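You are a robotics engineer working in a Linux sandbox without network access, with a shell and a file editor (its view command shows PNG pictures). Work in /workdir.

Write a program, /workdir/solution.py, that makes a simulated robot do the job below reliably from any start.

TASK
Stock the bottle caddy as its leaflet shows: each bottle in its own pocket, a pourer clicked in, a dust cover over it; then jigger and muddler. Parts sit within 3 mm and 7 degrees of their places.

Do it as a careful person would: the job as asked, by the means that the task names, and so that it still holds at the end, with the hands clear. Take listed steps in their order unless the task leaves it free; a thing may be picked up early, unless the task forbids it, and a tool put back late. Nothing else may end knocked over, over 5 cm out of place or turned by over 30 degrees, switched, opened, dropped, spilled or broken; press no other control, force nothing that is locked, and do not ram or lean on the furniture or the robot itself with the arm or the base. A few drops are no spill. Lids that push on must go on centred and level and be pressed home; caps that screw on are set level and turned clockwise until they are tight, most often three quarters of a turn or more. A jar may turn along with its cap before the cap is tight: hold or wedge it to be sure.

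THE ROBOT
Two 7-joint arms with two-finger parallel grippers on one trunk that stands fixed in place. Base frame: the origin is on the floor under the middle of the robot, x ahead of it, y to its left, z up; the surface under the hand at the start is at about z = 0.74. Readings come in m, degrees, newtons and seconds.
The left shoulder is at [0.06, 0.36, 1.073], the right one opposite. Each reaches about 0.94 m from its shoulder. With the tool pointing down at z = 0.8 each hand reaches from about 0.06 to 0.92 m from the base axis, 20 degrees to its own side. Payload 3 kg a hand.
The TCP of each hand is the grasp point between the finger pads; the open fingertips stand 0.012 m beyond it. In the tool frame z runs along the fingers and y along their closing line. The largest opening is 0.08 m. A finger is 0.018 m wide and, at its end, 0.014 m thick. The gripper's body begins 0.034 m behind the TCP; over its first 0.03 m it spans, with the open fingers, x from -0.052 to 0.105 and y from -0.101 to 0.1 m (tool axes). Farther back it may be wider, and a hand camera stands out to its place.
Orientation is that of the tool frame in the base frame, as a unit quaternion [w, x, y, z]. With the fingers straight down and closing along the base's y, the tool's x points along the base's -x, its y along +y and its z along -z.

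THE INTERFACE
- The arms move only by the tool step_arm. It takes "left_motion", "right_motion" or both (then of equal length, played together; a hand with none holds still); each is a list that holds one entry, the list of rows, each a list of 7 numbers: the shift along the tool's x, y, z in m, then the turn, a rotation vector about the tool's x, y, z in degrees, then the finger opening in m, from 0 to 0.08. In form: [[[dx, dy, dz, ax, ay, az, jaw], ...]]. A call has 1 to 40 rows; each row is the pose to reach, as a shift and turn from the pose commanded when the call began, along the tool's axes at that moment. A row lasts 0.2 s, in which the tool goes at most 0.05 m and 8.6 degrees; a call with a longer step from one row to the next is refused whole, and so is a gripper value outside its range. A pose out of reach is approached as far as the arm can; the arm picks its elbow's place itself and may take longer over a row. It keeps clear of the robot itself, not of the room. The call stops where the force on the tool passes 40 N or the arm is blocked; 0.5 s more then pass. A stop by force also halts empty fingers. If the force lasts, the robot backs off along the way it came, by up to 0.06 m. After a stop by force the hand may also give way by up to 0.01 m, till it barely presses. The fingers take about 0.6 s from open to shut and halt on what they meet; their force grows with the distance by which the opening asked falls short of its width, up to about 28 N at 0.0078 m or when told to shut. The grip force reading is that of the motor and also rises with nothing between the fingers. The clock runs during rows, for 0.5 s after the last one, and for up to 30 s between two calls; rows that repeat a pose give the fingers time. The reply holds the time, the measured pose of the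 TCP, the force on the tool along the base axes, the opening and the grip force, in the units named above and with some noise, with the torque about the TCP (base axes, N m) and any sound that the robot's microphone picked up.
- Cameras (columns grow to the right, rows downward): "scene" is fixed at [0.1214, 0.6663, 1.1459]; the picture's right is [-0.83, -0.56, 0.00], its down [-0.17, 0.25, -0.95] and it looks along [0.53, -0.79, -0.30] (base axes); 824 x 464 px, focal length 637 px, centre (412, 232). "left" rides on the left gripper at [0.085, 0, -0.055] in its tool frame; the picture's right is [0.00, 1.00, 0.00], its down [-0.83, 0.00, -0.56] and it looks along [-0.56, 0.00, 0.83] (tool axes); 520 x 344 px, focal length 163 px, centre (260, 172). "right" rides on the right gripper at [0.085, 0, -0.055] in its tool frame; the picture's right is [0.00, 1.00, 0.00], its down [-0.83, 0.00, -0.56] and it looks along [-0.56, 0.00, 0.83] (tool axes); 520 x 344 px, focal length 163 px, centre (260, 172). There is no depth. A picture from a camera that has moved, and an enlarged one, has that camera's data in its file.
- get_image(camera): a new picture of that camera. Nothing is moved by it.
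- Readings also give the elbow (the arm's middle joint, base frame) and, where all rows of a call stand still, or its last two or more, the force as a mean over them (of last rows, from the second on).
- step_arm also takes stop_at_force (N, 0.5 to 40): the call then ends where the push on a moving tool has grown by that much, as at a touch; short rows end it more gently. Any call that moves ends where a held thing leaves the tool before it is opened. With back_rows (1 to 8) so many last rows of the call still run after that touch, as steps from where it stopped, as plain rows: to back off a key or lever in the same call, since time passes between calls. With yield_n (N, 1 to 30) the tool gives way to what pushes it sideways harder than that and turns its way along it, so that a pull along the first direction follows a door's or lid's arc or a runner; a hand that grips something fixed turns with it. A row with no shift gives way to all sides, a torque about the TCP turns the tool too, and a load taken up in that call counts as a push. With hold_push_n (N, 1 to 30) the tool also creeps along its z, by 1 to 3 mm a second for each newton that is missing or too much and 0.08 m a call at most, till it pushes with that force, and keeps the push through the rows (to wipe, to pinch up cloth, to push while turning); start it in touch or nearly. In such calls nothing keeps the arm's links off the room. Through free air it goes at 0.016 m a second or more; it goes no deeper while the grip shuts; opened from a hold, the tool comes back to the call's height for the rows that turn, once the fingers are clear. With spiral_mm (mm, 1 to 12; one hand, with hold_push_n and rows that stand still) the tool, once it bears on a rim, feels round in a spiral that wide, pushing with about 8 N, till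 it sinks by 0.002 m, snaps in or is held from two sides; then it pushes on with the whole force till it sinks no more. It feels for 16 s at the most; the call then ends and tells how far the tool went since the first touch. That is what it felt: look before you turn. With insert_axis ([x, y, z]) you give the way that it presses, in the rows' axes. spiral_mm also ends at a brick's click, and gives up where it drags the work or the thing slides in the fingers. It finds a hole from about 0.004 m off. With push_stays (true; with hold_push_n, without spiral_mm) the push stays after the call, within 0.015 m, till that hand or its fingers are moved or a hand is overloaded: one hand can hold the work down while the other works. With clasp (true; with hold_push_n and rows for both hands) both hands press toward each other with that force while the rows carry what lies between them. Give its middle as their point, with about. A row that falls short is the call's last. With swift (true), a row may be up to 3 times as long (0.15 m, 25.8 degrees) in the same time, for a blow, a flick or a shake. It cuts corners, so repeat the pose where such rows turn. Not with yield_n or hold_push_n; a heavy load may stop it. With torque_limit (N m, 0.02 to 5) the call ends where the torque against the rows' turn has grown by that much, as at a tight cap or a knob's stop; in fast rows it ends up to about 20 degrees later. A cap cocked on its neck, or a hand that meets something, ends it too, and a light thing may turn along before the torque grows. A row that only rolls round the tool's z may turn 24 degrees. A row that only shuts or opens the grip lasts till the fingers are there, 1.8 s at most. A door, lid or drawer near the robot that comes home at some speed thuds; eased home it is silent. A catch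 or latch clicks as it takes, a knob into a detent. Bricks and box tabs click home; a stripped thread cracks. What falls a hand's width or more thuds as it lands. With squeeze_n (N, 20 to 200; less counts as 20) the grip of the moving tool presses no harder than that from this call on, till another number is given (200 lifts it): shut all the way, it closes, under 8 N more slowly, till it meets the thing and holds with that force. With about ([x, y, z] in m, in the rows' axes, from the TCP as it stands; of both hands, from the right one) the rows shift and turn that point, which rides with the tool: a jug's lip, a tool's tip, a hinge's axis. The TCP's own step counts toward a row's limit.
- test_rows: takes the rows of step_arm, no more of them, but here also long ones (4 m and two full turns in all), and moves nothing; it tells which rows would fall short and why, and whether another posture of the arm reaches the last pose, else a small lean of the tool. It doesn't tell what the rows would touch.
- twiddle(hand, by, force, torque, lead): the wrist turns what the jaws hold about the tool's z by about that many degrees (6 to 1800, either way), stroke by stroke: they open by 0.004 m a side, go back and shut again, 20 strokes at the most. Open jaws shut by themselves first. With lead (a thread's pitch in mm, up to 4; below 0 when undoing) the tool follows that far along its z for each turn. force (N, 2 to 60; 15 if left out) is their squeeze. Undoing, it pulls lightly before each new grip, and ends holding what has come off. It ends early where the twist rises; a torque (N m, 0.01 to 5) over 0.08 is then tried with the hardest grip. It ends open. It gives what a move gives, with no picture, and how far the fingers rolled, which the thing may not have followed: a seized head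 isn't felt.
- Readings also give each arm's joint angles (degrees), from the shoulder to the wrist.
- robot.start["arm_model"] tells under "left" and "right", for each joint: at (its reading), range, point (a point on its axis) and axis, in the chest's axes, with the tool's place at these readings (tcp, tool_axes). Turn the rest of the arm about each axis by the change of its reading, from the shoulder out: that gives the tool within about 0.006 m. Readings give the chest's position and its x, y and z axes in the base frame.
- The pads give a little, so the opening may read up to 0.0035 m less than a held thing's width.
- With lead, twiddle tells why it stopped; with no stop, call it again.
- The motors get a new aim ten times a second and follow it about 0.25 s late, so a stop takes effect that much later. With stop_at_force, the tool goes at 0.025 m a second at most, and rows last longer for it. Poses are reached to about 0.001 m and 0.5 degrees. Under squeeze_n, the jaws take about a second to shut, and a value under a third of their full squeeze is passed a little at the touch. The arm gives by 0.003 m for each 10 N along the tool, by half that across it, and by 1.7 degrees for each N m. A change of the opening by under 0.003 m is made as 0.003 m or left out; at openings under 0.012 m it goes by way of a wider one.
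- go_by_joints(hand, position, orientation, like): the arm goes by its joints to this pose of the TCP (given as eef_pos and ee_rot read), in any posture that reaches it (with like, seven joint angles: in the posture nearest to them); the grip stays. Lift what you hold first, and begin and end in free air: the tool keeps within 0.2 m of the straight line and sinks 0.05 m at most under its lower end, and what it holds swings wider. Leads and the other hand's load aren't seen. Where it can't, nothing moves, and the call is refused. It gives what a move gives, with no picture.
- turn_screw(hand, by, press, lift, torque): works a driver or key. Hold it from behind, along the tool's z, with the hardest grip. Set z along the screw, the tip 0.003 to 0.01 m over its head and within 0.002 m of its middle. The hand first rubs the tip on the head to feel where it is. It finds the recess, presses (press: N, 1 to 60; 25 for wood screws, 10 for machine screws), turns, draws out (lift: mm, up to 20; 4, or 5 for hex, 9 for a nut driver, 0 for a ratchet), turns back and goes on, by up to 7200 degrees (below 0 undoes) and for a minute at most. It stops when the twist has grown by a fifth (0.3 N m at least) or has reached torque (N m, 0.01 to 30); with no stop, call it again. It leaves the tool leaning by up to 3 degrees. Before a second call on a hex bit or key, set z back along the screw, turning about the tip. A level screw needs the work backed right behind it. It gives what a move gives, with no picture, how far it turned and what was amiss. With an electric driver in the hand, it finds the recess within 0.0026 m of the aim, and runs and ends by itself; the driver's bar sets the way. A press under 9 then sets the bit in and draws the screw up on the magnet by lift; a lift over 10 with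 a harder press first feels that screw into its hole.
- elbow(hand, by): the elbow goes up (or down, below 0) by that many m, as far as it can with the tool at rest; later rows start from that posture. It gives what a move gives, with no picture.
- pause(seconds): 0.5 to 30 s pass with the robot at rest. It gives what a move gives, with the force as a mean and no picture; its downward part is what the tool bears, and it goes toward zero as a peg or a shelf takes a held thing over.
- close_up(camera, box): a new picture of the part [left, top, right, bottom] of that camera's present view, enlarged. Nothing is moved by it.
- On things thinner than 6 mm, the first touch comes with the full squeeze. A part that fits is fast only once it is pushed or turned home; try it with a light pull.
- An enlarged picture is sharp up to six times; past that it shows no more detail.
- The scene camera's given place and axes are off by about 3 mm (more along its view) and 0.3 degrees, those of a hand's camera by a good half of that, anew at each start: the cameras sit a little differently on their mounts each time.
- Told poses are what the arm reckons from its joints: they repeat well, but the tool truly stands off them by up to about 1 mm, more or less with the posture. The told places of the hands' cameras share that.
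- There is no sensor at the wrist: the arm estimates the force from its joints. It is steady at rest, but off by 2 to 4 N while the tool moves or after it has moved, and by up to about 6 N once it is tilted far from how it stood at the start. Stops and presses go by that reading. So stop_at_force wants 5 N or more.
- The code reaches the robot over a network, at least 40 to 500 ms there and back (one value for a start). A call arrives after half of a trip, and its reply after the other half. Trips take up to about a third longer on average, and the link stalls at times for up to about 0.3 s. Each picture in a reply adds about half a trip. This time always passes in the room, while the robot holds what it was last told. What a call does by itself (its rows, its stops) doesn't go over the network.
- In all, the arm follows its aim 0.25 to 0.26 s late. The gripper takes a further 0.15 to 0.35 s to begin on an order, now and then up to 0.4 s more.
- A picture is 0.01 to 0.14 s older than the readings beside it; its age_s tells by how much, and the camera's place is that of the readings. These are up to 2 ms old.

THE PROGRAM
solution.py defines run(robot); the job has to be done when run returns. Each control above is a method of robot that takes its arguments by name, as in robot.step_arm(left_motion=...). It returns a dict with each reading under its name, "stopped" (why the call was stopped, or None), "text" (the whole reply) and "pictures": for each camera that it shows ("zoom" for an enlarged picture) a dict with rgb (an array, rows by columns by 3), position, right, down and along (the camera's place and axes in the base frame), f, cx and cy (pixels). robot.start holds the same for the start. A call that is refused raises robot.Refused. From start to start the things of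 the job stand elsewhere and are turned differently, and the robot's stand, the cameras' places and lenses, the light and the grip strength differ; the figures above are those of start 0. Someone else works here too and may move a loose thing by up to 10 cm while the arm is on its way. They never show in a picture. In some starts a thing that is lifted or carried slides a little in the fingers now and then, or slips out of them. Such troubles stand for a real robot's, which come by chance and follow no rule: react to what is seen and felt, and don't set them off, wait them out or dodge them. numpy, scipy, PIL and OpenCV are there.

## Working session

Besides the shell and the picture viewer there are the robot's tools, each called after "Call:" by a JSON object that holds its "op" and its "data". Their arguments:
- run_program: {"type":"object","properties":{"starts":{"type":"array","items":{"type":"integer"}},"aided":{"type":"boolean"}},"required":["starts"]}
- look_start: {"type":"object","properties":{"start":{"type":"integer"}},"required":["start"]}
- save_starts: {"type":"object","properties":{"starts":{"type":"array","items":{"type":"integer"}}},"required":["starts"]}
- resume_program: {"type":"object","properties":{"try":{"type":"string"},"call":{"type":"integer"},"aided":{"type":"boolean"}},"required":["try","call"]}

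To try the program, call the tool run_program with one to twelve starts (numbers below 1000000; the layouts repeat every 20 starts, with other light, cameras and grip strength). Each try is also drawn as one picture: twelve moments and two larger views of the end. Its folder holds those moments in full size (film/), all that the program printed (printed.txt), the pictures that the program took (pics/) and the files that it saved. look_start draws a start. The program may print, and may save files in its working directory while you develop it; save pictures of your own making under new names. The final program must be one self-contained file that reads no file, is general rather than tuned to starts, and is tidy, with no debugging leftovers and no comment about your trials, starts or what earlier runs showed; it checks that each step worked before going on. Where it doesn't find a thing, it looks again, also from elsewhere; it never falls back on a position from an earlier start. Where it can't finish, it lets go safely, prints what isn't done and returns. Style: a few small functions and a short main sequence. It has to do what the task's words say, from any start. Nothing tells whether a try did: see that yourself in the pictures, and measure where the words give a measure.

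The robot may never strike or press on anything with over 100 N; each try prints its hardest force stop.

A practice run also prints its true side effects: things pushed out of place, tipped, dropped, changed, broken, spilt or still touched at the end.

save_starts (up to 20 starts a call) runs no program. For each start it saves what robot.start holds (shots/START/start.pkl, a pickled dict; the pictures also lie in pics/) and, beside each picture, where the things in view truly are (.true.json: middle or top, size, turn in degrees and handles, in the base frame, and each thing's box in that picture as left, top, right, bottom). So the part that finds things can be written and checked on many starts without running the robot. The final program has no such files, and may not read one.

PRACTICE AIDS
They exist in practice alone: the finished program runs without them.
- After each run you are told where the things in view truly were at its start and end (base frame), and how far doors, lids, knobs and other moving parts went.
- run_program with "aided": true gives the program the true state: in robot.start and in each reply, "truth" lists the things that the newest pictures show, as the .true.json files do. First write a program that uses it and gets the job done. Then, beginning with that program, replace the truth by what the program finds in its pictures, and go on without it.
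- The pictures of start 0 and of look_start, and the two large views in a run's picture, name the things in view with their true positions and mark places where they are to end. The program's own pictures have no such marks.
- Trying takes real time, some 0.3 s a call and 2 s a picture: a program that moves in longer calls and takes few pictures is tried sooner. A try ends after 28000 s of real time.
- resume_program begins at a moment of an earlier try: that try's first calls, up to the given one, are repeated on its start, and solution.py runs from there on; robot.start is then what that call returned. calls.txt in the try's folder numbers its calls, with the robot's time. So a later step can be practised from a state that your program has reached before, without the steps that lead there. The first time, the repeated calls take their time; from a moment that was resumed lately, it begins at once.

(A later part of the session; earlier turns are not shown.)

```bash
cd /workdir; cat src/g_survey.py
```

```text
# ---------------------------------------------------------------- the survey of the table

STOCK = {"cover": 4, "banana": 1, "curacao": 1, "cacao": 1, "jigger": 1, "muddler": 1, "pourer": 4, "rum": 1}
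OVERVIEWS = {"left": shift(0.45, 0.33, 1.2) @ DOWN, "right": shift(0.45, -0.25, 1.2) @ DOWN}
STATIONS = {  # where the hands take pictures: offset from the caddy, and turn about the vertical
    "right": [(-0.14, -0.26, 0.3, 0), (0, -0.18, 0.3, 0), (-0.14, -0.05, 0.32, 0),
              (-0.05, 0, 0.23, -75), (-0.05, 0, 0.23, 75), (-0.05, -0.05, 0.23, 150)],
    "left": [(-0.14, 0.3, 0.32, 0), (0, 0.3, 0.32, 0), (-0.14, 0.1, 0.32, 0), (-0.1, 0.12, 0.23, -75), (-0.1, 0.12, 0.23, 75)],
}


class Bench:
    """The robot's arms and all that they know to be on the table."""

    def __init__(self, robot):
        self.robot, self.arms, self.things = robot, [Arm(robot, side) for side in STATIONS], []
        self.random, self.calibrated, self.in_doubt = np.random.default_rng(0), False, True
        self.tried, self.delivered = [], []  # the tool poses of earlier grasps; what was let go in which seat

    def other(self, arm):
        return self.arms[arm is self.arms[0]]

    def all(self, kind):
        return [thing for thing in self.things if thing.kind == kind]

    def one(self, kind):
        if not self.all(kind):
            raise Missing(f"the {kind} is not to be seen")
        return self.all(kind)[0]

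    def loose(self):
        return [thing for thing in self.things if thing.kind in STOCK and not thing.stocked]

    def doubts(self, poses):
        """An extra cost for tool poses like those that were tried before."""
        return sum(4 * (length(poses[:, :3, 3] - pose[:3, 3]) < 0.01) * (abs(poses - pose).max((1, 2)) < 0.2) for pose in self.tried)

    def space(self, arm=None, *without):
        """The room as an arm finds it while the other one waits."""
        solids = [solid for thing in self.things if thing not in without for solid in thing.solids()]
        return Space(solids + (self.other(arm).berth_solids if arm else []))

    def move(self, thing, pose):
        """Notes a thing's new pose; what is stocked goes with the caddy."""
        for carried in self.things:
            if thing.kind == "caddy" and carried.stocked:
                carried.pose = pose @ inv(thing.pose) @ carried.pose
        thing.pose = pose

    @property
    def corner(self):
        """Where the back wall and the right wall meet."""
        return self.one("table").pose[:2, 3] + (0.55, -0.02) if self.all("table") else (2, -1)


def find_fixture(bench, kind, views, places, turns, **options):
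    """Finds a large thing anew."""
    poses = shift(places.reshape(-1, 1, 3)) @ turn(Z, turns)
    for value, pose in search(bench.one(kind).shape if bench.all(kind) else SHAPES[kind], poses, views, **options):
        note(kind, round(value, 2), pose[:2, 3].round(3))
        if value > FAIR and bench.all(kind):
            bench.move(bench.one(kind), pose)
        elif value > FAIR:
            bench.things.append(Thing(kind, pose))


def find_table(bench, views, corner, depth, width):
    """Finds the table's corner within some distances of a guess."""
    places = grid(np.arange(-depth, depth, 0.004), np.arange(-width, width, 0.004)) + (*corner[:2], 0)
    find_fixture(bench, "table", views, places, [0])
    bench.arms[0].set_berth(max(bench.corner[1] + 0.17, -0.5))


def overview(bench):
    """Finds the caddy, the leaflets and the table's corner from high up."""
    views = []
    for arm in reversed(bench.arms):
        go(bench, arm, shift(bench.random.uniform(-0.02, 0.02, (5, 3))) @ OVERVIEWS[arm.side])
        views.append(arm.look())
    places = grid(np.arange(0.35, 1, 0.005), np.arange(-0.45, 0.3, 0.005))
    find_fixture(bench, "caddy", views, places, np.arange(-15, 16, 3), keep=2000)
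    x, y = bench.one("caddy").pose[:2, 3]
    for view in views:
        view.balance(grid(x + np.arange(-0.22, 0.1, 0.01), y + np.arange(-0.35, 0.45, 0.01)))
    for kind, offset in (("leaflet", 0), ("other leaflet", 0.7)):
        places = grid(x + np.arange(0.04, 0.22, 0.005), y + offset + np.arange(-0.2, 0.2, 0.005))
        find_fixture(bench, kind, views, places, np.arange(-8, 9, 2))
    if not bench.calibrated:
        find_table(bench, views, (x - 0.23, y - 0.425), 0.13, 0.175)


def tour(bench, arm):
    """Enlarged pictures of the table from several sides; those of the empty caddy tell how the camera sits."""
    caddy, views, of_caddy = bench.one("caddy"), [], []
    origin = shift(caddy.pose[:3, 3])
    tiles = [apply(origin, np.array(rectangle(270, 330, 20, x, y)) / 1000) for x in (-155, 100) for y in (-290, 0, 290)]
    for *offset, yaw in STATIONS[arm.side][:3 if bench.calibrated else None]:
        station = origin @ shift(offset + bench.random.uniform(-0.01, 0.01, 3)) @ turn(Z, yaw) @ DOWN
        if go(bench, arm, shift(np.outer(np.arange(0, 0.4, 0.05), arm.berth[:3, 3] - station[:3, 3])) @ station):
            nearby = [tile for tile in tiles if length(tile.mean(0) - arm.pose[:3, 3]) < 0.44]
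            views += [arm.look(tile) for tile in nearby if arm.sees(tile.mean(0), arm.pose)]
            if abs(offset[1]) < 0.2:
                of_caddy.append(arm.look(caddy.cloud()))
    if of_caddy:
        bench.move(caddy, fit(caddy.shape, caddy.pose, of_caddy, resting(caddy.shape, caddy.pose), 0.006, not bench.calibrated))
    return views


def lying(kind, step=15):
    """Poses of a thing lying with its middle over the origin."""
    cloud = SHAPES[kind].cloud()
    radius, middle = length(cloud[:, :2]).max(), cloud[:, 2].max() / 2
    return turn(Z, np.arange(0, 360, step)) @ shift(-middle, 0, radius) @ turn(Y, 90)


def end_over_end(kind):
    return shift(SHAPES[kind].cloud()[:, 2].max() * Z) @ turn(X, 180)


def attitudes(kind, fallen):
    """The poses in which a thing rests over the origin, at first or after a fall. A cover looks alike both ways up."""
    if kind == "pourer":
        return np.array([dipped(pose, dip) for pose in lying(kind) for dip in DIPS if dip >= 0])
    return np.array([np.eye(4)] + [*lying(kind)] * fallen + [end_over_end(kind)] * (fallen and kind == "jigger"))


def near(points, middle, reach):
    return length((points - middle)[..., :2]) < reach


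def floor_places(bench, step=0.004):
    """Where on the table, the block and the caddy's plate another thing could be."""
    (front, right), y = bench.one("table").pose[:2, 3], bench.one("caddy").pose[1, 3]
    places = grid(front + np.arange(0.003, 0.53, step), np.arange(right + 0.008, y + 0.48, step)).reshape(-1, 3)
    places[:, 2] = bench.space().heights(places)[:, 0]
    return places[places[:, 2] < TABLE + 0.017]


def missing(bench, kind):
    clicked = [thing for thing in bench.all("spout") if thing.stocked and kind == "pourer"]
    return STOCK[kind] - len(bench.all(kind) + clicked)


def in_stand(block, fallen):
    """The poses of the muddler in its stand on the block. After a fall it may be wedged there askew."""
    leans = SPINS[:, None, None] @ turn(Y, range(6, 34, 3))[:, None] @ shift(np.outer(np.arange(-0.026, -0.005, 0.005), Z))
    return block.pose @ shift(np.divide(MUDDLER_STAND, 1000)) @ np.array([np.eye(4)] + [*above(leans.reshape(-1, 4, 4), 0.03)] * fallen)


def candidates(bench, kind, views, middle=0, reach=np.inf, fallen=False, refuted=(), count=1):
    """The things of a kind, not yet known, that may be within some reach of a place, with their scores."""
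    places = floor_places(bench)
    places = places[near(places, middle, reach)]
    for thing in [*bench.loose(), *refuted]:
        places = places[~near(places, thing.middle(), 0.022)]
    stands = [in_stand(block, fallen) for block in bench.all("block") if kind == "muddler"]
    poses = np.concatenate([(shift(places[:, None]) @ attitudes(kind, fallen)).reshape(-1, 4, 4), *stands])
    matches = search(SHAPES[kind], poses, views, count) if len(poses) else []
    note(kind, [(round(v, 2), p[:3, 3].round(3)) for v, p in matches])
    return {Thing(kind, pose): value for value, pose in matches if value > HINT}


def inspect(bench, thing):
    """Looks at a doubtful thing from above all that may stand near it. It is found there or close by, or else forgotten."""
    reach = max(0.035, 0 if thing.stands() else thing.shape.cloud()[:, 2].max() / 2.2)
    try:
        views = two_views(bench, [surroundings(thing.cloud(), reach - 0.01)], TABLE + 0.22)
    except Trouble:
        views = []
    bench.things.remove(thing)
    rivals = [thing, *candidates(bench, thing.kind, views, thing.middle(), reach, True)] if views else []
    values = [locate(rival, views) * (1.1 if rival is thing else 1) for rival in rivals]
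    if any(values):
        bench.things.append(rivals[np.argmax(values)])
    return any(values)


def take_stock(bench, views, middle=0, reach=np.inf, sure=SURE):
    """Finds the missing things within some reach of a place, at first only as they should stand."""
    refuted = []
    for fallen in (False, False, True, True):
        doubtful = []
        for kind in STOCK:
            if missing(bench, kind):
                found = candidates(bench, kind, views, middle, reach, fallen, refuted, missing(bench, kind))
                bench.things += found
                doubtful += [thing for thing, value in found.items() if value < sure or fallen]
        refuted += [thing for thing in doubtful if not inspect(bench, thing)]


def recognise(bench, views):
    """Finds the known things again. A doubtful one gives way to a clear one of its kind, or else gets a close look."""
    poses = {thing: fit(SHAPES[thing.kind], thing.pose, views, resting(thing.shape, thing.pose)) for thing in bench.loose()}
    values = {thing: score(SHAPES[thing.kind], pose, views) for thing, pose in poses.items()}
    for thing in sorted(values, key=values.get):
        note("again", thing, values[thing])
        rivals = {} if values[thing] > SURE else candidates(bench, thing.kind, views)
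        if values[thing] > SURE:
            thing.pose = poses[thing]
        elif any(value > SURE for value in rivals.values()):
            bench.things = [other for other in bench.things if other is not thing] + list(rivals)
        else:
            inspect(bench, thing)


def survey(bench):
    """Looks at the whole table: for the things that are known again, then for those that are missing."""
    overview(bench)
    views = [view for arm in bench.arms for view in tour(bench, arm)]
    if not bench.calibrated:
        find_table(bench, views, bench.one("table").pose[:, 3], 0.02, 0.06)
    others = copy.copy(bench)
    others.things = [thing for thing in bench.things if thing not in bench.loose() + bench.all("block")]
    places = floor_places(others)
    find_fixture(bench, "block", views, places[places[:, 2] < TABLE + 0.001], np.arange(-24, 25, 4), keep=1500)
    recognise(bench, views)
    take_stock(bench, views)
    bench.calibrated, bench.in_doubt = True, False


def two_views(bench, clouds, height):
    """Pictures of some clouds of points from two sides, with the tool at some height, by the arm that gets there best."""
    points = np.concatenate(clouds)
    top = np.r_[points.mean(0)[:2], points[:, 2].max()]
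    stands = shift(np.r_[top[:2], height] + [(0, 0, 0), (-0.04, 0, 0.04), (-0.12, 0, 0.06)])
    poses = (stands[:, None, None] @ SPINS[:, None] @ turn(Y, [0, -30]) @ DOWN).reshape(-1, 4, 4)
    alike, far, pairs = 4 * (poses[:, :3, 1] @ poses[:, :3, 1].T) ** 2, 40 * length(poses[:, :3, 3] - stands[0, :3, 3]), []
    for arm in bench.arms:
        space, sights = bench.space(arm), np.linspace(top, (poses @ arm.lens.told)[:, :3, 3], 30, axis=1)[:, 1:]
        costs, joints = rate(arm, space, poses, arm.width, rise=0.03, margin=-1)
        costs += far + 4 * (space.intrusions(sights)[:, 1] > 0) + [0 if arm.sees(points.mean(0), pose) else 9 for pose in poses]
        firsts = costs + abs(joints - arm.joints).max(1) / 100
        costs = firsts[:, None] + costs + alike + abs(joints[:, None] - joints).max(2) / 100
        pair = list(np.unravel_index(np.argmin(costs), costs.shape))
        pairs.append((costs.min(), arm, poses[pair], joints[pair]))
    cost, arm, poses, joints = min(pairs, key=lambda pair: pair[0])
    if not np.isfinite(cost):
        raise Trouble("no way to have a close look")
    views = []
    for pose, posture in zip(poses, joints):
        travel(bench, arm, pose, posture)
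        views += [arm.look(cloud) for cloud in clouds]
    return views


def look_around(bench, middle):
    """Enlarged pictures of a piece of the table."""
    quarters = [np.array(rectangle(150, 150, 30, x, y)) / 1000 for x in (-65, 65) for y in (-65, 65)]
    return two_views(bench, np.add(quarters, (*middle[:2], TABLE)), TABLE + 0.27)


def seek(bench, thing):
    """Looks for a thing round the place that it has left."""
    views, count = look_around(bench, thing.middle()), len(bench.things)
    bench.things.remove(thing)
    take_stock(bench, views, thing.middle(), 0.14)
    if len(bench.things) < count:
        raise Lost(f"the {thing.kind} is gone")


def comb(bench, kinds):
    """Goes over the table piece by piece, from the block on, for as long as a thing of these kinds is missing."""
    pieces = grid(bench.one("table").pose[0, 3] + np.array([0.09, 0.26, 0.42]), bench.corner[1] + np.arange(0.12, 0.9, 0.18))
    start = apply(bench.one("caddy").pose, [(0.07, -0.27, 0)])[0]
    for middle in sorted(pieces.reshape(-1, 3), key=lambda middle: length(middle - start)):
        if any(missing(bench, kind) for kind in kinds) and near(floor_places(bench), middle, 0.1).mean() > 0.01:
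            with contextlib.suppress(Trouble):
                take_stock(bench, look_around(bench, middle), middle, 0.14, np.inf)
```

```bash
cd /workdir; cat src/h_plan.py src/i_handle.py
```

```text
# ---------------------------------------------------------------- choosing an arm and a grip

class Grip:
    """Ways to hold a thing at one place: tool poses in its frame for several tilts from its axis (mm, degrees)."""

    def __init__(self, height, width, tilts, cost=0, play=14, lift=0, side=0, skew=0):
        tilts = np.unique([*tilts, *np.negative(tilts)])
        self.width, self.jaw, self.costs = width / 1000, (width + play) / 1000, cost + abs(tilts) / 40
        places = np.outer(np.sign(tilts), (lift, 0, 0)) + (0, side, height)
        self.poses = shift(places / 1000) @ turn(X, skew) @ turn(Y, tilts) @ DOWN
        self.leeway = 0.004 if lift < 9 else 0.006  # how far short of its pose the hand may stop

    def varied(self, random):
        """The grip with the hand turned a little in several ways."""
        varied, turns = copy.copy(self), turn(random.uniform(-9, 9, (16, len(self.poses), 3)), 1)
        varied.poses, varied.costs = (self.poses @ turns).reshape(-1, 4, 4), np.tile(self.costs, len(turns))
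        return varied


UPRIGHT, LEVEL, ACROSS = (0, 15, 30, 45), (60, 75, 90), (45, 60, 75, 90, 105, 120, 135)
GRIPS = {
    **dict.fromkeys(BOTTLES, [Grip(143, 25, UPRIGHT, play=22)]),
    "cover": [Grip(45, 32, UPRIGHT + LEVEL, 0.5), Grip(36, 32, UPRIGHT), Grip(45, 32, UPRIGHT + LEVEL, 1.5, play=8)],
    "jigger": [Grip(66, 42, UPRIGHT[:3])],
    "muddler": [Grip(118, 22, UPRIGHT)],
    "pourer": [Grip(28, 25, (45, 60, 75), lift=4), Grip(28, 25, (45, 60, 75), 1, play=7, lift=4)],
}


def from_the_side(*places):
    """Grips across a thing at some heights, widths and costs, also raised so that the hand can lean."""
    return [Grip(height, width, ACROSS, cost + extra, 10, lift) for height, width, cost in places for lift, extra in ((4, 0), (9.5, 4))]


ROUGH_GRIPS = {  # these serve only to bring a thing that is far, hemmed in or lying to a better place
    **dict.fromkeys(BOTTLES, [Grip(142, 25, (45, 60), 2, play=22, lift=5), Grip(80, 48, LEVEL, 3),
                              *from_the_side((50, 48, 5), (15, 48, 7), (141, 25, 7))]),
    "cover": [Grip(48, 32, (45, 60), 3, lift=5), Grip(36, 32, LEVEL, 3), Grip(14, 32, (120, 135), 3),
              Grip(30, 60, (90,), 6, skew=90), *from_the_side((8, 32, 5), (52, 32, 5))],
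    "jigger": [Grip(66, 42, (45, 60), 3), Grip(30, 24, LEVEL, 3, play=26, lift=4), Grip(8, 36, (120, 135), 3),
               *from_the_side((8, 36, 5), (66, 42, 5))],
    "muddler": [Grip(122, 22, (60,), 2), Grip(75, 18, LEVEL, 3, lift=4), *from_the_side((12, 24, 6), (45, 24, 5), (85, 17, 5), (122, 22, 6))],
    "pourer": [  # by its collar, cork or spout, square or askew, and raised so that the hand can lean
        Grip(height, width, tilts, cost + extra, 8, lift, side * sign, skew * sign)
        for height, width, tilts, cost, side, skew in [
            (28, 25, ACROSS, 0, 0, 0), (11, 19, ACROSS[2:], 1, 0, 0), (48, 9, ACROSS[2:5], 7, 0, 0), (27, 29, ACROSS, 2, -1.5, 30),
            (14, 30, ACROSS, 4, 4, 30), (46, 32, ACROSS[:6], 8, -3.5, 30), (16, 39, ACROSS, 2, 5.5, 62)]
        for sign in ((-1, 1) if skew else (1,)) for lift, extra in ((4, 0), (6, 1.5), (9.5, 6))],
}
DETOUR = 6  # the cost of handling a thing once more

# One arm takes a thing with a grasp and brings it to a goal, once the blockers are out of the way.
Plan = collections.namedtuple("Plan", "cost arm thing grip grasp joints blockers goal")


def cheapest(plans):
    return min(filter(None, plans), key=lambda way: way.cost, default=None)


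def best_spins(arm, space, frame, grasps, jaw, hurdles=(), extras=0):
    """For each grasp of a thing at a pose the best turn about its axis: cost, grasp, joint angles, hurdles met."""
    turned = (SPINS @ grasps[:, None]).reshape(-1, 4, 4)
    costs, joints = rate(arm, space, frame @ turned, jaw)
    usable, met = np.isfinite(costs), np.zeros((len(turned), len(hurdles)), bool)
    points = np.concatenate([apply(frame @ turned[usable], hand(jaw)), arm.links(joints[usable])], 1)
    for k, hurdle in enumerate(hurdles):
        close = hurdle.intrusions(points)
        met[usable, k] = close[:, 1] > 0
        costs[usable] += np.where(close[:, 1], DETOUR + np.minimum(close[:, 0], 3), np.minimum(crowding(close), DETOUR / 2))
    costs = costs.reshape(len(grasps), -1) + extras
    best = costs.argmin(1) + len(SPINS) * np.arange(len(grasps))
    return costs.min(1), turned[best], joints[best], met[best]


def best_placings(arm, space, goal, grasps, jaw):
    """The same for putting a thing down. A lying one should keep its underside, or it will roll away."""
    return best_spins(arm, space, goal, grasps, jaw, extras=0 if goal[2, 2] > 0.7 else abs(SPIN_ANGLES) / 20)


def picks(bench, thing, pose, grips):
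    """The ways to take a thing that rests at a pose, the best first."""
    near = [other for other in bench.loose() if other is not thing
            and length(other.pose[:3, 3] - pose[:3, 3]) < 0.22 + other.cloud()[:, 2].max() - TABLE]
    hurdles, ways = [Space(other.solids()) for other in near], []
    for arm in bench.arms:
        space = bench.space(arm, thing, *near)
        for grip in grips:
            costs, grasps, joints, met = best_spins(arm, space, pose, grip.poses, grip.jaw, hurdles)
            costs += grip.costs + bench.doubts(pose @ grasps)
            ways += [Plan(costs[k], arm, thing, grip, grasps[k], joints[k], list(itertools.compress(near, met[k])), None)
                     for k in np.flatnonzero(np.isfinite(costs))]
    return sorted(ways, key=lambda way: way.cost)


def any_picks(bench, thing):
    """All ways to take a thing; in a tight spot also with the hand a little askew."""
    grips = GRIPS[thing.kind] + ROUGH_GRIPS[thing.kind]
    return picks(bench, thing, thing.pose, grips) or picks(bench, thing, thing.pose, [grip.varied(bench.random) for grip in grips])


def plan(bench, ways, goal):
    """The best of these ways to take a thing that also brings it to a goal, if there is one."""
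    best, spaces = None, {arm: bench.space(arm, ways[0].thing) for arm in {way.arm for way in ways}}
    for way in itertools.takewhile(lambda way: not best or way.cost < best.cost, ways):
        cost = way.cost + best_placings(way.arm, spaces[way.arm], goal, way.grasp[None], way.grip.jaw)[0][0]
        if np.isfinite(cost):
            best = cheapest([best, way._replace(cost=cost, goal=goal)])
    return best


def free_places(bench, thing):
    """Bare places on the table, the roomiest first, away from its edge, from where the thing was and from all that lies."""
    caddy, (front, right) = bench.one("caddy").pose[:3, 3], bench.one("table").pose[:2, 3]
    places = grid(np.arange(front + 0.06, caddy[0] + 0.05, 0.02), right + np.arange(0.12, 0.75, 0.02)).reshape(-1, 3)
    space, others = bench.space(None, thing), [other for other in bench.loose() if not other.stands() and other is not thing]
    room = cv2.distanceTransform(np.uint8(space.levels[..., 0] <= TABLE), cv2.DIST_L2, 5)[tuple(space.cells(places).T[::-1])] * space.CELL
    value = np.minimum(room, 0.1) + 0.6 * np.minimum(places[:, 0] - front, 0.24) - 0.03 * length(places - thing.pose[:3, 3])
    for other in others:
        value -= np.maximum(0, (0.16 if other.kind == "pourer" else 0.22) - length(places - other.pose[:3, 3]))
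    for haunt in thing.haunts:
        value -= np.maximum(0, 0.1 - length(places - haunt))
    value[(room < 0.045) | (length(places - thing.pose[:3, 3]) < 0.05)] = -np.inf
    while np.isfinite(value.max()):
        best = places[np.argmax(value)]
        yield best
        value[length(places - best) < 0.07] = -np.inf


def stopovers(bench, thing, goal):
    """Sets of poses in which to put a thing down, each with the goal and grips of its next move.

    A fallen thing that can't be stood up at once is laid down so that it can."""
    places, grips = [shift(place) for place in itertools.islice(free_places(bench, thing), 8)], GRIPS[thing.kind]
    for place in places:
        yield place @ (lying("pourer", 45) if thing.kind == "pourer" else np.eye(4)[None]), goal, grips[:1]
    if thing.kind != "pourer" and not thing.stands():
        for place in places:
            yield place @ lying(thing.kind, 45), place, grips + ROUGH_GRIPS[thing.kind]


def detour(bench, thing, goal):
    """A way to put a thing down elsewhere, so that it can go on to the goal from there (None: just out of the way)."""
    ways = any_picks(bench, thing)
    for stops, target, grips in stopovers(bench, thing, goal) if ways else []:
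        options = []
        for way in filter(None, (plan(bench, ways, stop) for stop in stops)):
            onward = way._replace(cost=0, blockers=[]) if target is None else plan(bench, picks(bench, thing, way.goal, grips), target)
            if onward and not onward.blockers:
                options.append(way._replace(cost=way.cost + onward.cost + DETOUR / 2))
        if options:
            return cheapest(options)


def first_move(bench, things, goal, depth=3):
    """What to do first so that one of these things gets to the goal (None: just out of the way)."""
    way = None if goal is None else cheapest(plan(bench, picks(bench, thing, thing.pose, GRIPS[thing.kind]), goal) for thing in things)
    if way is None or way.blockers:
        way = cheapest([way, *(detour(bench, thing, goal) for thing in things)])
    if way is None and goal is not None:
        return first_move(bench, things, None, depth)
    if way and way.blockers and depth:
        return first_move(bench, way.blockers, None, depth - 1)
    if way is None or any(blocker.kind != "pourer" for blocker in way.blockers):  # pourers that bar each other may be nudged
        raise Lost(f"no way to take the {things[0].kind}")
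    return way


def hemmed_in(bench):
    """The small things that will be much harder to take once the bottles stand in the caddy."""
    pockets, later = apply(bench.one("caddy").pose, np.divide([*POCKETS.values()], 1000)), copy.copy(bench)
    later.things = bench.things + [Thing(kind, shift(pocket + height * Z), stocked=True)
                                   for pocket in pockets for kind, height in (("rum", 0), ("cover", 0.16))]
    things = [thing for thing in bench.loose() if thing.kind not in BOTTLES and length(pockets - thing.pose[:3, 3]).min() < 0.15]
    costs = [[min((way.cost for way in any_picks(state, thing)), default=np.inf) for state in (bench, later)] for thing in things]
    return [thing for thing, (now, then) in zip(things, costs) if then > now + DETOUR / 2]


def next_move(bench, kind, goal):
    if kind not in [thing.kind for thing in bench.loose()]:
        comb(bench, [kind])
    things = [thing for thing in bench.loose() if thing.kind == kind]
    if not things:
        raise Missing(f"no {kind} is to be seen")
    hemmed = hemmed_in(bench) if not any(thing.stocked for thing in bench.things) else []
    return first_move(bench, hemmed, None) if hemmed else first_move(bench, things, goal)


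# ---------------------------------------------------------------- taking a thing and putting it down

HOVER, STEP = 0.045, 0.06
ENTRIES = {**dict.fromkeys(BOTTLES, 0.032), "pourer": 0.011, "cover": 0.052, "jigger": 0.008, "muddler": 0.034}
SLIPS = [  # how a load may move in the fingers (mm across and along its axis, degrees), and how readily that is believed
    ([0], [0], [0], 1), ([0], range(-36, 3), [0], 0.95), (range(-8, 9), range(-24, 3), [0], 0.91),
    (range(-8, 9, 2), range(-24, 3, 2), range(-30, 31, 3), 0.75),
]


def spot(arm, thing, step):
    """Looks at a thing before and after a step up or down, corrects its pose and tells whether it is still there."""
    points = surroundings(thing.cloud(), 0.015)
    first = arm.look(points)
    arm.lower(above(arm.aim, step))
    last = arm.look(points)
    return locate(thing, [first, last]) and likeness(thing.shape, thing.pose, [last]) > ALIKE * 0.75


def see_load(arm):
    """Measures how the load sits between the fingers, where it may have slid or swivelled."""
    shape, cloud = arm.load.shape, apply(arm.pose @ arm.hold, arm.load.shape.cloud())
    views, axis, fits = [arm.look(surroundings(np.r_[cloud, cloud - 0.025 * Z]))], arm.hold[:3, 2], []
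    sight = inv(arm.hold) @ turn(Y, angle(arm.lens.told[:3, 3], X) - 90)  # pictures tell least along its z
    for across, along, swivels, trust in SLIPS:
        slides = grid(across, along, 0).reshape(-1, 1, 3) @ [np.cross(Y, axis), axis, Y] / 1000
        poses = likeliest(shape, arm.pose @ shift(slides) @ turn(Y, swivels) @ arm.hold, views)
        value, pose = best_fit(shape, poses, views, freedom(sight, (1.5, 0.7, 0.4), (0, np.ptp(swivels) / 30, 0)))
        fits.append((value * trust, pose))
    value, pose = max(fits, key=lambda match: match[0])
    note("load", arm, value, pose)
    if value < ALIKE * 0.75:
        raise Trouble(f"the {arm.load.kind} is not to be seen in the fingers")
    arm.hold = inv(arm.pose) @ pose
    if angle(pose[:3, 2], Z) > 12:
        raise Trouble(f"the {arm.load.kind} hangs askew")


def see_caddy(bench, arm):
    """Corrects the pose of the caddy and its stock as this arm sees it."""
    caddy = bench.one("caddy")
    view = arm.look(np.concatenate([thing.cloud() for thing in bench.things if thing.stocked or thing is caddy]))
    value, pose = best_fit(caddy.shape, [caddy.pose], [view], freedom(np.eye(4), (1.5, 1.5, 0), (0, 0, 0.5)))
    note("recaddy", caddy, value, pose)
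    if value > ALIKE * 0.75:
        bench.move(caddy, pose)
    elif arm.sees(caddy.pose[:3, 3], arm.pose):
        raise Lost("the caddy is not where it was")


def close_on(arm, pose, grip, gently):
    """Lowers the open fingers from above a pose, shuts them and tells whether they hold; if not, they leave again."""
    arm.move(above(pose, arm.aim[2, 3] - pose[2, 3]), speed=0.05)
    if arm.lower(pose) < grip.leeway:
        arm.move(jaw=0, rest=2, squeeze_n=20 if gently else 200)
        note("closed", arm.width, grip.width)
        if EMPTY < arm.width < grip.width + 0.005:
            return True
    let_go(arm, grip)
    return False


def let_go(arm, grip):
    """Stops pressing, opens the fingers and lifts them clear."""
    arm.move(arm.pose, jaw=grip.jaw, rest=2)
    arm.load = None
    arm.move(above(arm.aim, HOVER), speed=0.05)


def draw_in(bench, arm):
    """Takes the load away from the table's edges before it goes up high, as far as it gets without nearing anything."""
    space, options = bench.space(arm, arm.load), []
    steps = np.linspace(0, np.maximum(bench.one("table").pose[:3, 3] + (0.2, 0.12, 0) - arm.aim[:3, 3], 0), 16)
    for rise in np.arange(0, 0.13, 0.02):
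        poses = shift(steps + rise * Z) @ arm.aim
        joints, reached = arm.solve(poses, arm.joints)
        nearer = np.diff(space.intrusions(arm.body(joints)), axis=0).max(1) > 0
        free = np.cumprod(reached & arm.solve(above(poses, 0.2 - rise), joints)[1] & np.r_[True, ~nearer]).sum()
        options += [(length(steps[k]) - rise / 2, [(poses[0], joints[0]), (poses[k], joints[k])]) for k in range(free)]
    _, route = max([(0.02, []), *options], key=lambda option: option[0])
    note("draw in", *[(1000 * (pose - arm.aim)[:3, 3]).round() for pose, _ in route[1:]])
    follow(arm, route)


def take(bench, way):
    """Takes a thing as planned, and tells whether it was there."""
    arm, thing = way.arm, way.thing
    bench.tried.append(thing.pose @ way.grasp)
    arm.move(jaw=way.grip.jaw)
    travel(bench, arm, above(thing.pose @ way.grasp, HOVER + STEP), way.joints)
    if not spot(arm, thing, -STEP):
        return False
    if not close_on(arm, thing.pose @ way.grasp, way.grip, thing.kind in ("cover", "jigger")):
        raise Lost(f"the fingers did not get hold of the {thing.kind}")
    arm.load, arm.hold, arm.way = thing, inv(way.grasp), way
    if not arm.move(above(arm.aim, HOVER), speed=0.05, rest=2) or arm.width < EMPTY:
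        raise Lost(f"the {thing.kind} did not come along")
    draw_in(bench, arm)
    return True


def placing(bench, arm, goal):
    """The tool's pose and the joint angles with which the load comes to a goal, if it can."""
    grasps = np.array([inv(arm.hold), arm.way.grasp])
    costs, grasps, joints, _ = best_placings(arm, bench.space(arm, arm.load), goal, grasps, arm.way.grip.jaw)
    return next(((goal @ grasps[k], joints[k]) for k in np.flatnonzero(np.isfinite(costs))), None)


def carry(bench, arm, goal, height):
    """Brings the load to some height above a goal, and gives the tool's pose at the goal."""
    stop = placing(bench, arm, goal)
    if stop is None:
        raise Trouble(f"no way to put down the {arm.load.kind}")
    travel(bench, arm, above(stop[0], height), stop[1])
    return stop[0]


def put_in(bench, arm, place):
    """Lowers the load into its seat, whose pose a function tells, and lets go; tells whether it went in."""
    entry = ENTRIES[arm.load.kind]
    carry(bench, arm, place(), entry + 0.04)
    for aside in 0.002 * np.array([0 * X, 0 * X, -X, X, -Y, Y]):
        see_load(arm)
        see_caddy(bench, arm)
        pose = shift(aside) @ nearest_spin(place(), arm.pose @ arm.hold) @ inv(arm.hold)
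        arm.move(above(pose, max(arm.aim[2, 3] - pose[2, 3], entry + 0.008)), speed=0.05)
        gap = arm.lower(above(pose, -0.001))
        if gap < 0.0055:
            bench.things.remove(arm.load)
            let_go(arm, arm.way.grip)
            return True
        arm.move(above(arm.aim, entry + 0.015), speed=0.05)
        if gap > 0.045:  # a cover's shut end has met the spout
            break
    return False


def set_down(bench, arm, goal):
    """Lowers the load to the table till it touches, lets go, and sees where it comes to rest."""
    thing = arm.load
    arm.lower(above(carry(bench, arm, goal, HOVER), -0.001))
    thing.haunts.append(thing.pose[:3, 3])
    thing.pose, thing.shape = goal, SHAPES[thing.kind]
    let_go(arm, arm.way.grip)
    arm.wait(0.5 if thing.stands() else 4)
    if not spot(arm, thing, STEP):
        seek(bench, thing)


def put_back(bench, arm):
    """Puts the load back where it was taken from, or else at a free place."""
    goals = itertools.chain([arm.load.pose], *(stops for stops, _, _ in stopovers(bench, arm.load, None)))
    set_down(bench, arm, next((goal for goal in goals if placing(bench, arm, goal)), arm.load.pose))


def take_as_reversed(bench, arm):
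    """Puts the load back, now knowing that its ends are the other way round."""
    flip = end_over_end(arm.load.kind)
    arm.hold, arm.load.pose, arm.way = arm.hold @ flip, arm.load.pose @ flip, arm.way._replace(grasp=flip @ arm.way.grasp)
    put_back(bench, arm)


def empty_hands(bench):
    for arm in bench.arms:
        arm.wait(1)
        if arm.load and arm.width > EMPTY:
            put_back(bench, arm)
        arm.load = None
```

```bash
cd /workdir; cat src/j_pourer.py src/z_main.py; cat devlog.py devrun.py; cat ed.py; cat dig.sh
```

```text
# ---------------------------------------------------------------- turning a pourer and clicking it in

SEATED = 0.138  # how high a pourer's foot is in its bottle
PINCHES = [  # grips on the spout, and how they may be turned against its bend
    (Grip(51, 8, (0, 15, 30), play=22), turn(Z, [0, 180])),
    (Grip(50, 8, (45, 60), 3, play=22, lift=5), SPINS),
]


def see_spout(bench, spout, bottle):
    """Measures a pourer that stands in a bottle; gives the turn that its spout lacks, or None if there is none."""
    views, shown = two_views(bench, [surroundings(spout.cloud())], spout.cloud()[:, 2].max() + 0.04), spout.shape.top(0.024)
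    offsets = np.array([grid(range(-4, 5), range(-4, 5), height) for height in range(-2, 5)]) / 1000
    seats = likeliest(SHAPES["pourer"].top(0.024), shift(bottle.pose[:3, 3] + SEATED * Z + offsets), views, 60)
    value, pose = best_fit(shown, likeliest(shown, seats[:, None] @ SPINS, views, 8), views, freedom(np.eye(4), (1, 1, 2), (0, 0, 15)))
    if value > ALIKE * 1.4:
        singles = [fit(shown.top(0.034), pose, [view], freedom(np.eye(4), [0.5] * 3, (0, 0, 15)), 0.0007) for view in views]
        spout.pose, bottle.pose = nearest_spin(pose, np.mean(singles, 0)), shift(*pose[:2, 3], bottle.pose[2, 3])
        note("spout", spout, value, spout.pose)
        bend = (inv(bench.one("caddy").pose) @ spout.pose)[:2, 0]
        return np.degrees(np.arctan2(-bend[0], -bend[1]))


def plan_pinch(bench, spout, wanted):
    """The pinch with which most of a wanted turn can be made: cost, arm, grip, tool pose, joint angles, turn."""
    frame, options = spout.pose, []
    for arm, (grip, spins) in itertools.product(bench.arms, PINCHES):
        space, grasps = bench.space(arm, spout), (spins[:, None] @ grip.poses).reshape(-1, 4, 4)
        costs, joints = rate(arm, space, frame @ grasps, grip.jaw, rise=0.06)
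        costs, postures, free = costs + np.tile(grip.costs, len(spins)), joints, np.isfinite(costs)
        for made in np.linspace(0, np.clip(wanted, -170, 170), 2 + int(abs(wanted) / 12))[1:]:
            postures, reached = arm.solve(frame @ turn(Z, made) @ grasps, postures)
            free &= reached & (space.intrusions(np.concatenate([
                arm.links(postures), apply(frame @ turn(Z, made) @ grasps, hand(grip.jaw))], 1))[:, 0] == 0)
            totals = costs + arm.strain(postures) + abs(wanted - made) / 12
            options += [(totals[k], arm, grip, frame @ grasps[k], joints[k], made) for k in np.flatnonzero(free)]
    if not options:
        raise Trouble("no way to take hold of the spout")
    return min(options, key=lambda option: option[0])


def work_spout(bench, spout, wanted, press):
    """Pinches the spout and turns it by up to the wanted angle, or presses it home. Tells whether it clicked."""
    _, arm, grip, pose, joints, made = plan_pinch(bench, spout, wanted)
    note("pinch", arm.side, angle(pose[:3, 2], -Z), wanted, made)
    arm.move(jaw=grip.jaw)
    travel(bench, arm, above(pose, HOVER), joints)
    if not close_on(arm, pose, grip, True):
        return False
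    axis = shift(spout.pose[:3, 3])
    arm.move(axis @ turn(Z, made) @ inv(axis) @ pose)
    clicked = False
    if press:
        arm.move(above(arm.aim, -0.027), speed=0.01, stop_at_force=32)
        clicked = "snap" in arm.reply["text"]
        note("press", arm, pose)
    let_go(arm, grip)
    return clicked


def click_in(bench, bottle):
    """Turns the spout of the pourer in a bottle to the caddy's right end and presses it home; tells whether there was one."""
    spout = Thing("spout", shift(bottle.pose[:3, 3] + SEATED * Z))
    bench.things = [thing for thing in bench.things if length(thing.pose[:3, 3] - spout.pose[:3, 3]) > 0.01] + [spout]
    for _ in range(9):
        wanted = see_spout(bench, spout, bottle)
        if wanted is None:
            bench.things.remove(spout)
            return False
        if bottle.clicked and abs(wanted) < 3.2:
            spout.stocked = True
            return True
        bottle.clicked |= work_spout(bench, spout, wanted, not bottle.clicked and abs(wanted) < 4)
    raise Trouble("the pourer does not click in")


# ---------------------------------------------------------------- the job

def place_of(bench, kind, seat):
    """The pose at which a thing is let go in its seat."""
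    if kind == seat:
        return bench.one("caddy").pose @ shift(np.divide(SEATS[seat], 1000))
    return above(shift(bench.one(seat).pose[:3, 3]), 0.149 if kind == "pourer" else 0.16)


def bring(bench, kind, seat):
    """Brings a thing of a kind to its seat, first moving whatever is in the way, and gives the arm that did it."""
    for _ in range(12):
        goal = place_of(bench, kind, seat)
        way = next_move(bench, kind, goal)
        note("plan", way, way.goal is goal)
        if not take(bench, way):
            seek(bench, way.thing)
        elif way.goal is not goal:
            set_down(bench, way.arm, way.goal)
        elif put_in(bench, way.arm, lambda: place_of(bench, kind, seat)):
            return way.arm
        elif kind in ("cover", "jigger"):  # after a fall these may be the wrong way up
            take_as_reversed(bench, way.arm)
        else:
            raise Trouble(f"the {kind} does not go into its place")
    raise Trouble(f"the way to the {kind} does not come free")


def sits(thing, views):
    """Whether the pictures show a thing within a few mm of its pose, which they then correct."""
    value, pose = best_fit(thing.shape, [thing.pose], views, freedom(np.eye(4), (2, 2, 1), (0.5, 0.5, 0)))
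    note("spot", thing, value, pose)
    if value < ALIKE or length(thing.cloud() - apply(pose, thing.shape.cloud())).max() > 0.004:
        return False
    thing.pose = shift(*pose[:2, 3], thing.pose[2, 3])
    return True


def confirm(bench, arm, kind, seat):
    """Checks by eye that a thing is in its seat (a pourer once it is clicked in), and counts it as stocked."""
    if kind == "pourer":
        return click_in(bench, bench.one(seat))
    thing, caddy = Thing(kind, place_of(bench, kind, seat), stocked=True), bench.one("caddy")
    points = surroundings(thing.cloud())
    bench.things.append(thing)
    try:
        seen = arm and sits(thing, [arm.look(points)]) or sits(thing, two_views(bench, [points], points[:, 2].max() + 0.06))
    finally:
        bench.things.remove(thing)
    if seen:
        bench.things.append(thing)
        caddy.shape = caddy.shape.holding(thing.shape, (inv(caddy.pose) @ thing.pose)[:3, 3])
    return seen


def stock(bench, kind, seat):
    """One step of the job. A thing may be in its seat already if it was let go there or is missing from the table."""
    if ((kind, seat) in bench.delivered or missing(bench, kind)) and confirm(bench, None, kind, seat):
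        return
    arm = bring(bench, kind, seat)
    bench.delivered.append((kind, seat))
    if not confirm(bench, arm, kind, seat):
        raise Lost(f"the {kind} is not in its place")


def list_steps(bench):
    """The steps in the leaflet's order, as what goes where; of the bottles the nearest goes first."""
    comb(bench, STOCK)
    return [*((kind, kind) for kind in sorted(BOTTLES, key=lambda kind: bench.one(kind).pose[0, 3])),
            *itertools.product(("pourer", "cover"), BOTTLES), ("jigger", "jigger"), ("muddler", "muddler")]


def withdraw(bench):
    """Frees the hands and brings them clear."""
    for _ in range(3):
        with contextlib.suppress(Trouble, bench.robot.Refused):
            empty_hands(bench)
            for arm in bench.arms:
                park(bench, arm)
            return
    print("Not done: bringing the hands clear.")


def persist(bench, action, *details):
    """Carries out an action; after any trouble it frees the hands, looks at everything anew and tries again."""
    patience = 12
    while True:
        try:
            if bench.in_doubt:
                empty_hands(bench)
                survey(bench)
            return action(bench, *details)
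        except (Trouble, bench.robot.Refused) as trouble:
            note("trouble", trouble)
            bench.in_doubt, patience = True, patience - (4 if isinstance(trouble, Missing) else 1)
            if patience <= 0:
                raise


def run(robot):
    bench, steps = Bench(robot), []
    try:
        steps = persist(bench, list_steps)
        while steps:
            persist(bench, stock, *steps[0])
            steps.pop(0)
    except (Trouble, robot.Refused) as trouble:
        rest = ", ".join(kind if kind == seat else f"{kind} for the {seat}" for kind, seat in steps)
        print(f"Stopped: {trouble}. Not done: {rest or 'the whole job'}.")
    withdraw(bench)
np.set_printoptions(precision=4,suppress=True,linewidth=200)
def log(*a):
    with open('log.txt','a') as f: print(*a,file=f)
def extra(r): return [l for l in r['text'].split('\n') if not l.startswith(('left_','right_','chest','clock')) and 'joints allow' not in l]
def perr(A,B): return '%.1fmm %.2fdeg'%(1000*length(A[:3,3]-B[:3,3]),np.degrees(Rotation.from_matrix(A[:3,:3].T@B[:3,:3]).magnitude()))
import pickle,time
SHOTS=[]; TAG=['']
_look=Arm.look
def _logged_look(self,*a,**k):
    v=_look(self,*a,**k)
    ok,png=cv2.imencode('.png',v.rgb)
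    with open('views.pkl','ab') as f: pickle.dump(dict(side=self.side,tag=TAG[0],eef=self.pose,told=v.told,f=v.f,centre=v.centre,png=png,width=self.width,mount=self.camera.mount,clock=self.reply['clock'],truth=SPY.truth,n=SPY.n,load=self.load and (self.load.kind,self.hold,self.load.shape.edges,self.load.shape.limbs)),f)
    return v
Arm.look=_logged_look
import traceback,resource
def peak(): return resource.getrusage(resource.RUSAGE_SELF).ru_maxrss//1024
NAMES={'white rum bottle':'rum','cacao liqueur bottle':'cacao','banana liqueur bottle':'banana','blue curacao bottle':'curacao','dust cover':'cover','brass jigger':'jigger','beech muddler':'muddler','bottle caddy':'caddy','pourer':'pourer','pourer drying block':'block'}
class Spy:
    def __init__(s,robot): s.r=robot; s.start=robot.start; s.Refused=robot.Refused; s.truth=[]; s.n=0; s.known={}; s.like=0; s.clock=0
    def __getattr__(s,name):
        f=getattr(s.r,name)
        def call(**k):
            s.n+=1
            try: r=f(**k)
            except s.Refused as e: log('  REFUSED',s.n,name,e,s.like); raise
            s.truth=r.get('truth') or s.truth; s.clock=r.get('clock',s.clock)
            heard=[l for l in r.get('text','').split('\n') if 'heard' in l]
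            if (r.get('stopped') and 'stop_at_force' not in k) or heard: log('  !',s.n,name,str(r.get('stopped') or '')[:150 if 'stop_at_force' not in k else 0],*heard)
            s.last=r
            if r.get('truth'): s.watch(r['truth'])
            return r
        return call
    def watch(s,truth):
        # log things that show up where none of that name was before (and are not near a hand)
        for t in truth:
            if t['name']=='cream charger': continue
            c=np.array(t['centre']); old=s.known.setdefault(t['name'],[])
            d=min([length(c-o) for o in old],default=9)
            if d>.0015:
                held=any(a.load and NAMES.get(t['name'])==a.load.kind and length(np.array(s.last.get(a.side+'_eef_pos',a.pose[:3,3]))-c)<.1 for a in BENCH[0].arms)
                if held and c[2]<.765: old.append(c)
                if not held:
                    if len(old)>=(4 if t['name'] in('pourer','dust cover') else 1) and not(c[2]>.79 and t.get('tilt',0)<3 and length((c-BENCH[0].one('caddy').pose[:3,3])[:2])<.13): log('  MOVED',s.n,t['name'],c,'by %.0f'%(d*1000),'tilt',t.get('tilt',0))
                    old.append(c)
BENCH=[None]; _init=Bench.__init__
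def _binit(b,r): BENCH[0]=b; _init(b,r)
Bench.__init__=_binit
def vs(kind,pose):
    kind={'spout':'pourer'}.get(kind,kind)
    c=apply(pose,[(0,0,{'caddy':.025,'pourer':.037}.get(kind,SHAPES[kind].cloud()[:,2].max()/2))])[0]
    tr=[t for t in SPY.truth if NAMES.get(t['name'])==kind]
    if not tr: return '@%.3f,%.3f,%.3f tilt%.1f'%(*c,angle(pose[:3,2],Z))
    t=min(tr,key=lambda t:length(c-t['centre']))
    return 'e[%.1f %.1f %.1f] tilt%.1f/%s'%(*(c-t['centre'])*1000,angle(pose[:3,2],Z),t.get('tilt',0))+(' yaw%.0f/%.0f'%(np.degrees(np.arctan2(pose[1,0],pose[0,0])),t['yaw']) if kind=='pourer' else '')
def note(what,*a):
    if what=='swing': SPY.like=(a[0].joints.round(0),a[1].round(0)); return
    TAG[0]=what
    if what=='plan':
        w=a[0]; T=w.thing.pose@w.grasp
        log('#%d t%.0f %s'%(SPY.n,SPY.clock,'STOCK' if a[1] else 'SHIFT>%.2f,%.2f'%tuple(w.goal[:2,3])),w.thing.kind,w.thing.pose[:2,3].round(3),w.arm.side,'cost%.1f w%.0f%s tilt%.0f'%(w.cost,w.grip.width*1000,['','+','++'][ROUGH_GRIPS['pourer'].index(w.grip)%3] if w.grip in ROUGH_GRIPS['pourer'] else '',angle(T[:3,2],-Z)))
    elif what in('spot','recaddy','spout'): log('   ',what,'%.2f'%a[1],vs(a[0].kind,a[2]) if a[2] is not None else '')
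    elif what=='load':
        d=inv(a[0].pose)@a[2]@inv(a[0].hold); d[:3,3]=(inv(a[0].pose)@a[2]-a[0].hold)[:3]@np.r_[inv(a[0].hold)[:3,3],1]
        log('    load %.2f'%a[1],vs(a[0].load.kind,a[2]),'slid',(d[:3,3]*1000).round(1),Rotation.from_matrix(d[:3,:3]).as_rotvec(degrees=True).round(1))
    elif what in('lower','press'):
        if what=='press' or a[0].reply['stopped'] or abs(a[0].pose[2,3]-a[1][2,3])>.002: log('   ',what,'%.1f'%(1000*(a[0].pose[2,3]-a[1][2,3])),'F',a[0].force.round(0),'stop' if a[0].reply['stopped'] else '')
    elif what=='closed': log('    closed %.1f/%.0f'%(a[0]*1000,a[1]*1000))
    elif what=='again':
        if a[1]<SURE: log('    again %.2f'%a[1],a[0].kind,vs(a[0].kind,a[0].pose))
    elif what=='trouble': log('trouble',SPY.n,repr(a[0])[:200])
    elif what in SHAPES:
        log('  see',what,*([float(v) for v,_ in a[0]] if isinstance(a[0],list) else a),'MB',peak())
    else: log('   ',what,*[round(float(x),1) if isinstance(x,float) else x for x in a])
_run=run
def run(robot):
    global SPY
    SPY=Spy(robot); t0=time.time()
    try: _run(SPY)
    except Exception: log('EXC',*[l.strip()[:150] for l in traceback.format_exc().split('\n') if l.strip() and '^^' not in l and '~~' not in l][-7:])
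    log('END calls',SPY.n,'clock',SPY.clock,'real %.0f'%(time.time()-t0),'MB',peak())
_inspect=inspect
def inspect(bench,thing):
    log('  inspect',SPY.n,thing.kind,thing.middle().round(3)); r=_inspect(bench,thing)
    if not r: log('  refuted',thing.kind)
    return r
def edit(p,*pairs):
    p='/workdir/src/'+p if '/' not in p else p; s=open(p).read()
    for a,b in pairs:
        if isinstance(a,tuple): i=s.index(a[0]); a=s[i:s.index(a[1],i) if a[1] else None]
        assert s.count(a)==1,(p,a[:60],s.count(a))
        s=s.replace(a,b)
    open(p,'w').write(s)
cat "$@" | sed -E 's/(po|co|ru|cu|ca|ba|ji|mu)[LR][0-9]+(,[lr][0-9]+)* //g; s/clock 0.0 //; s/MB [0-9]+ END//' | cut -c1-${W:-260}
```

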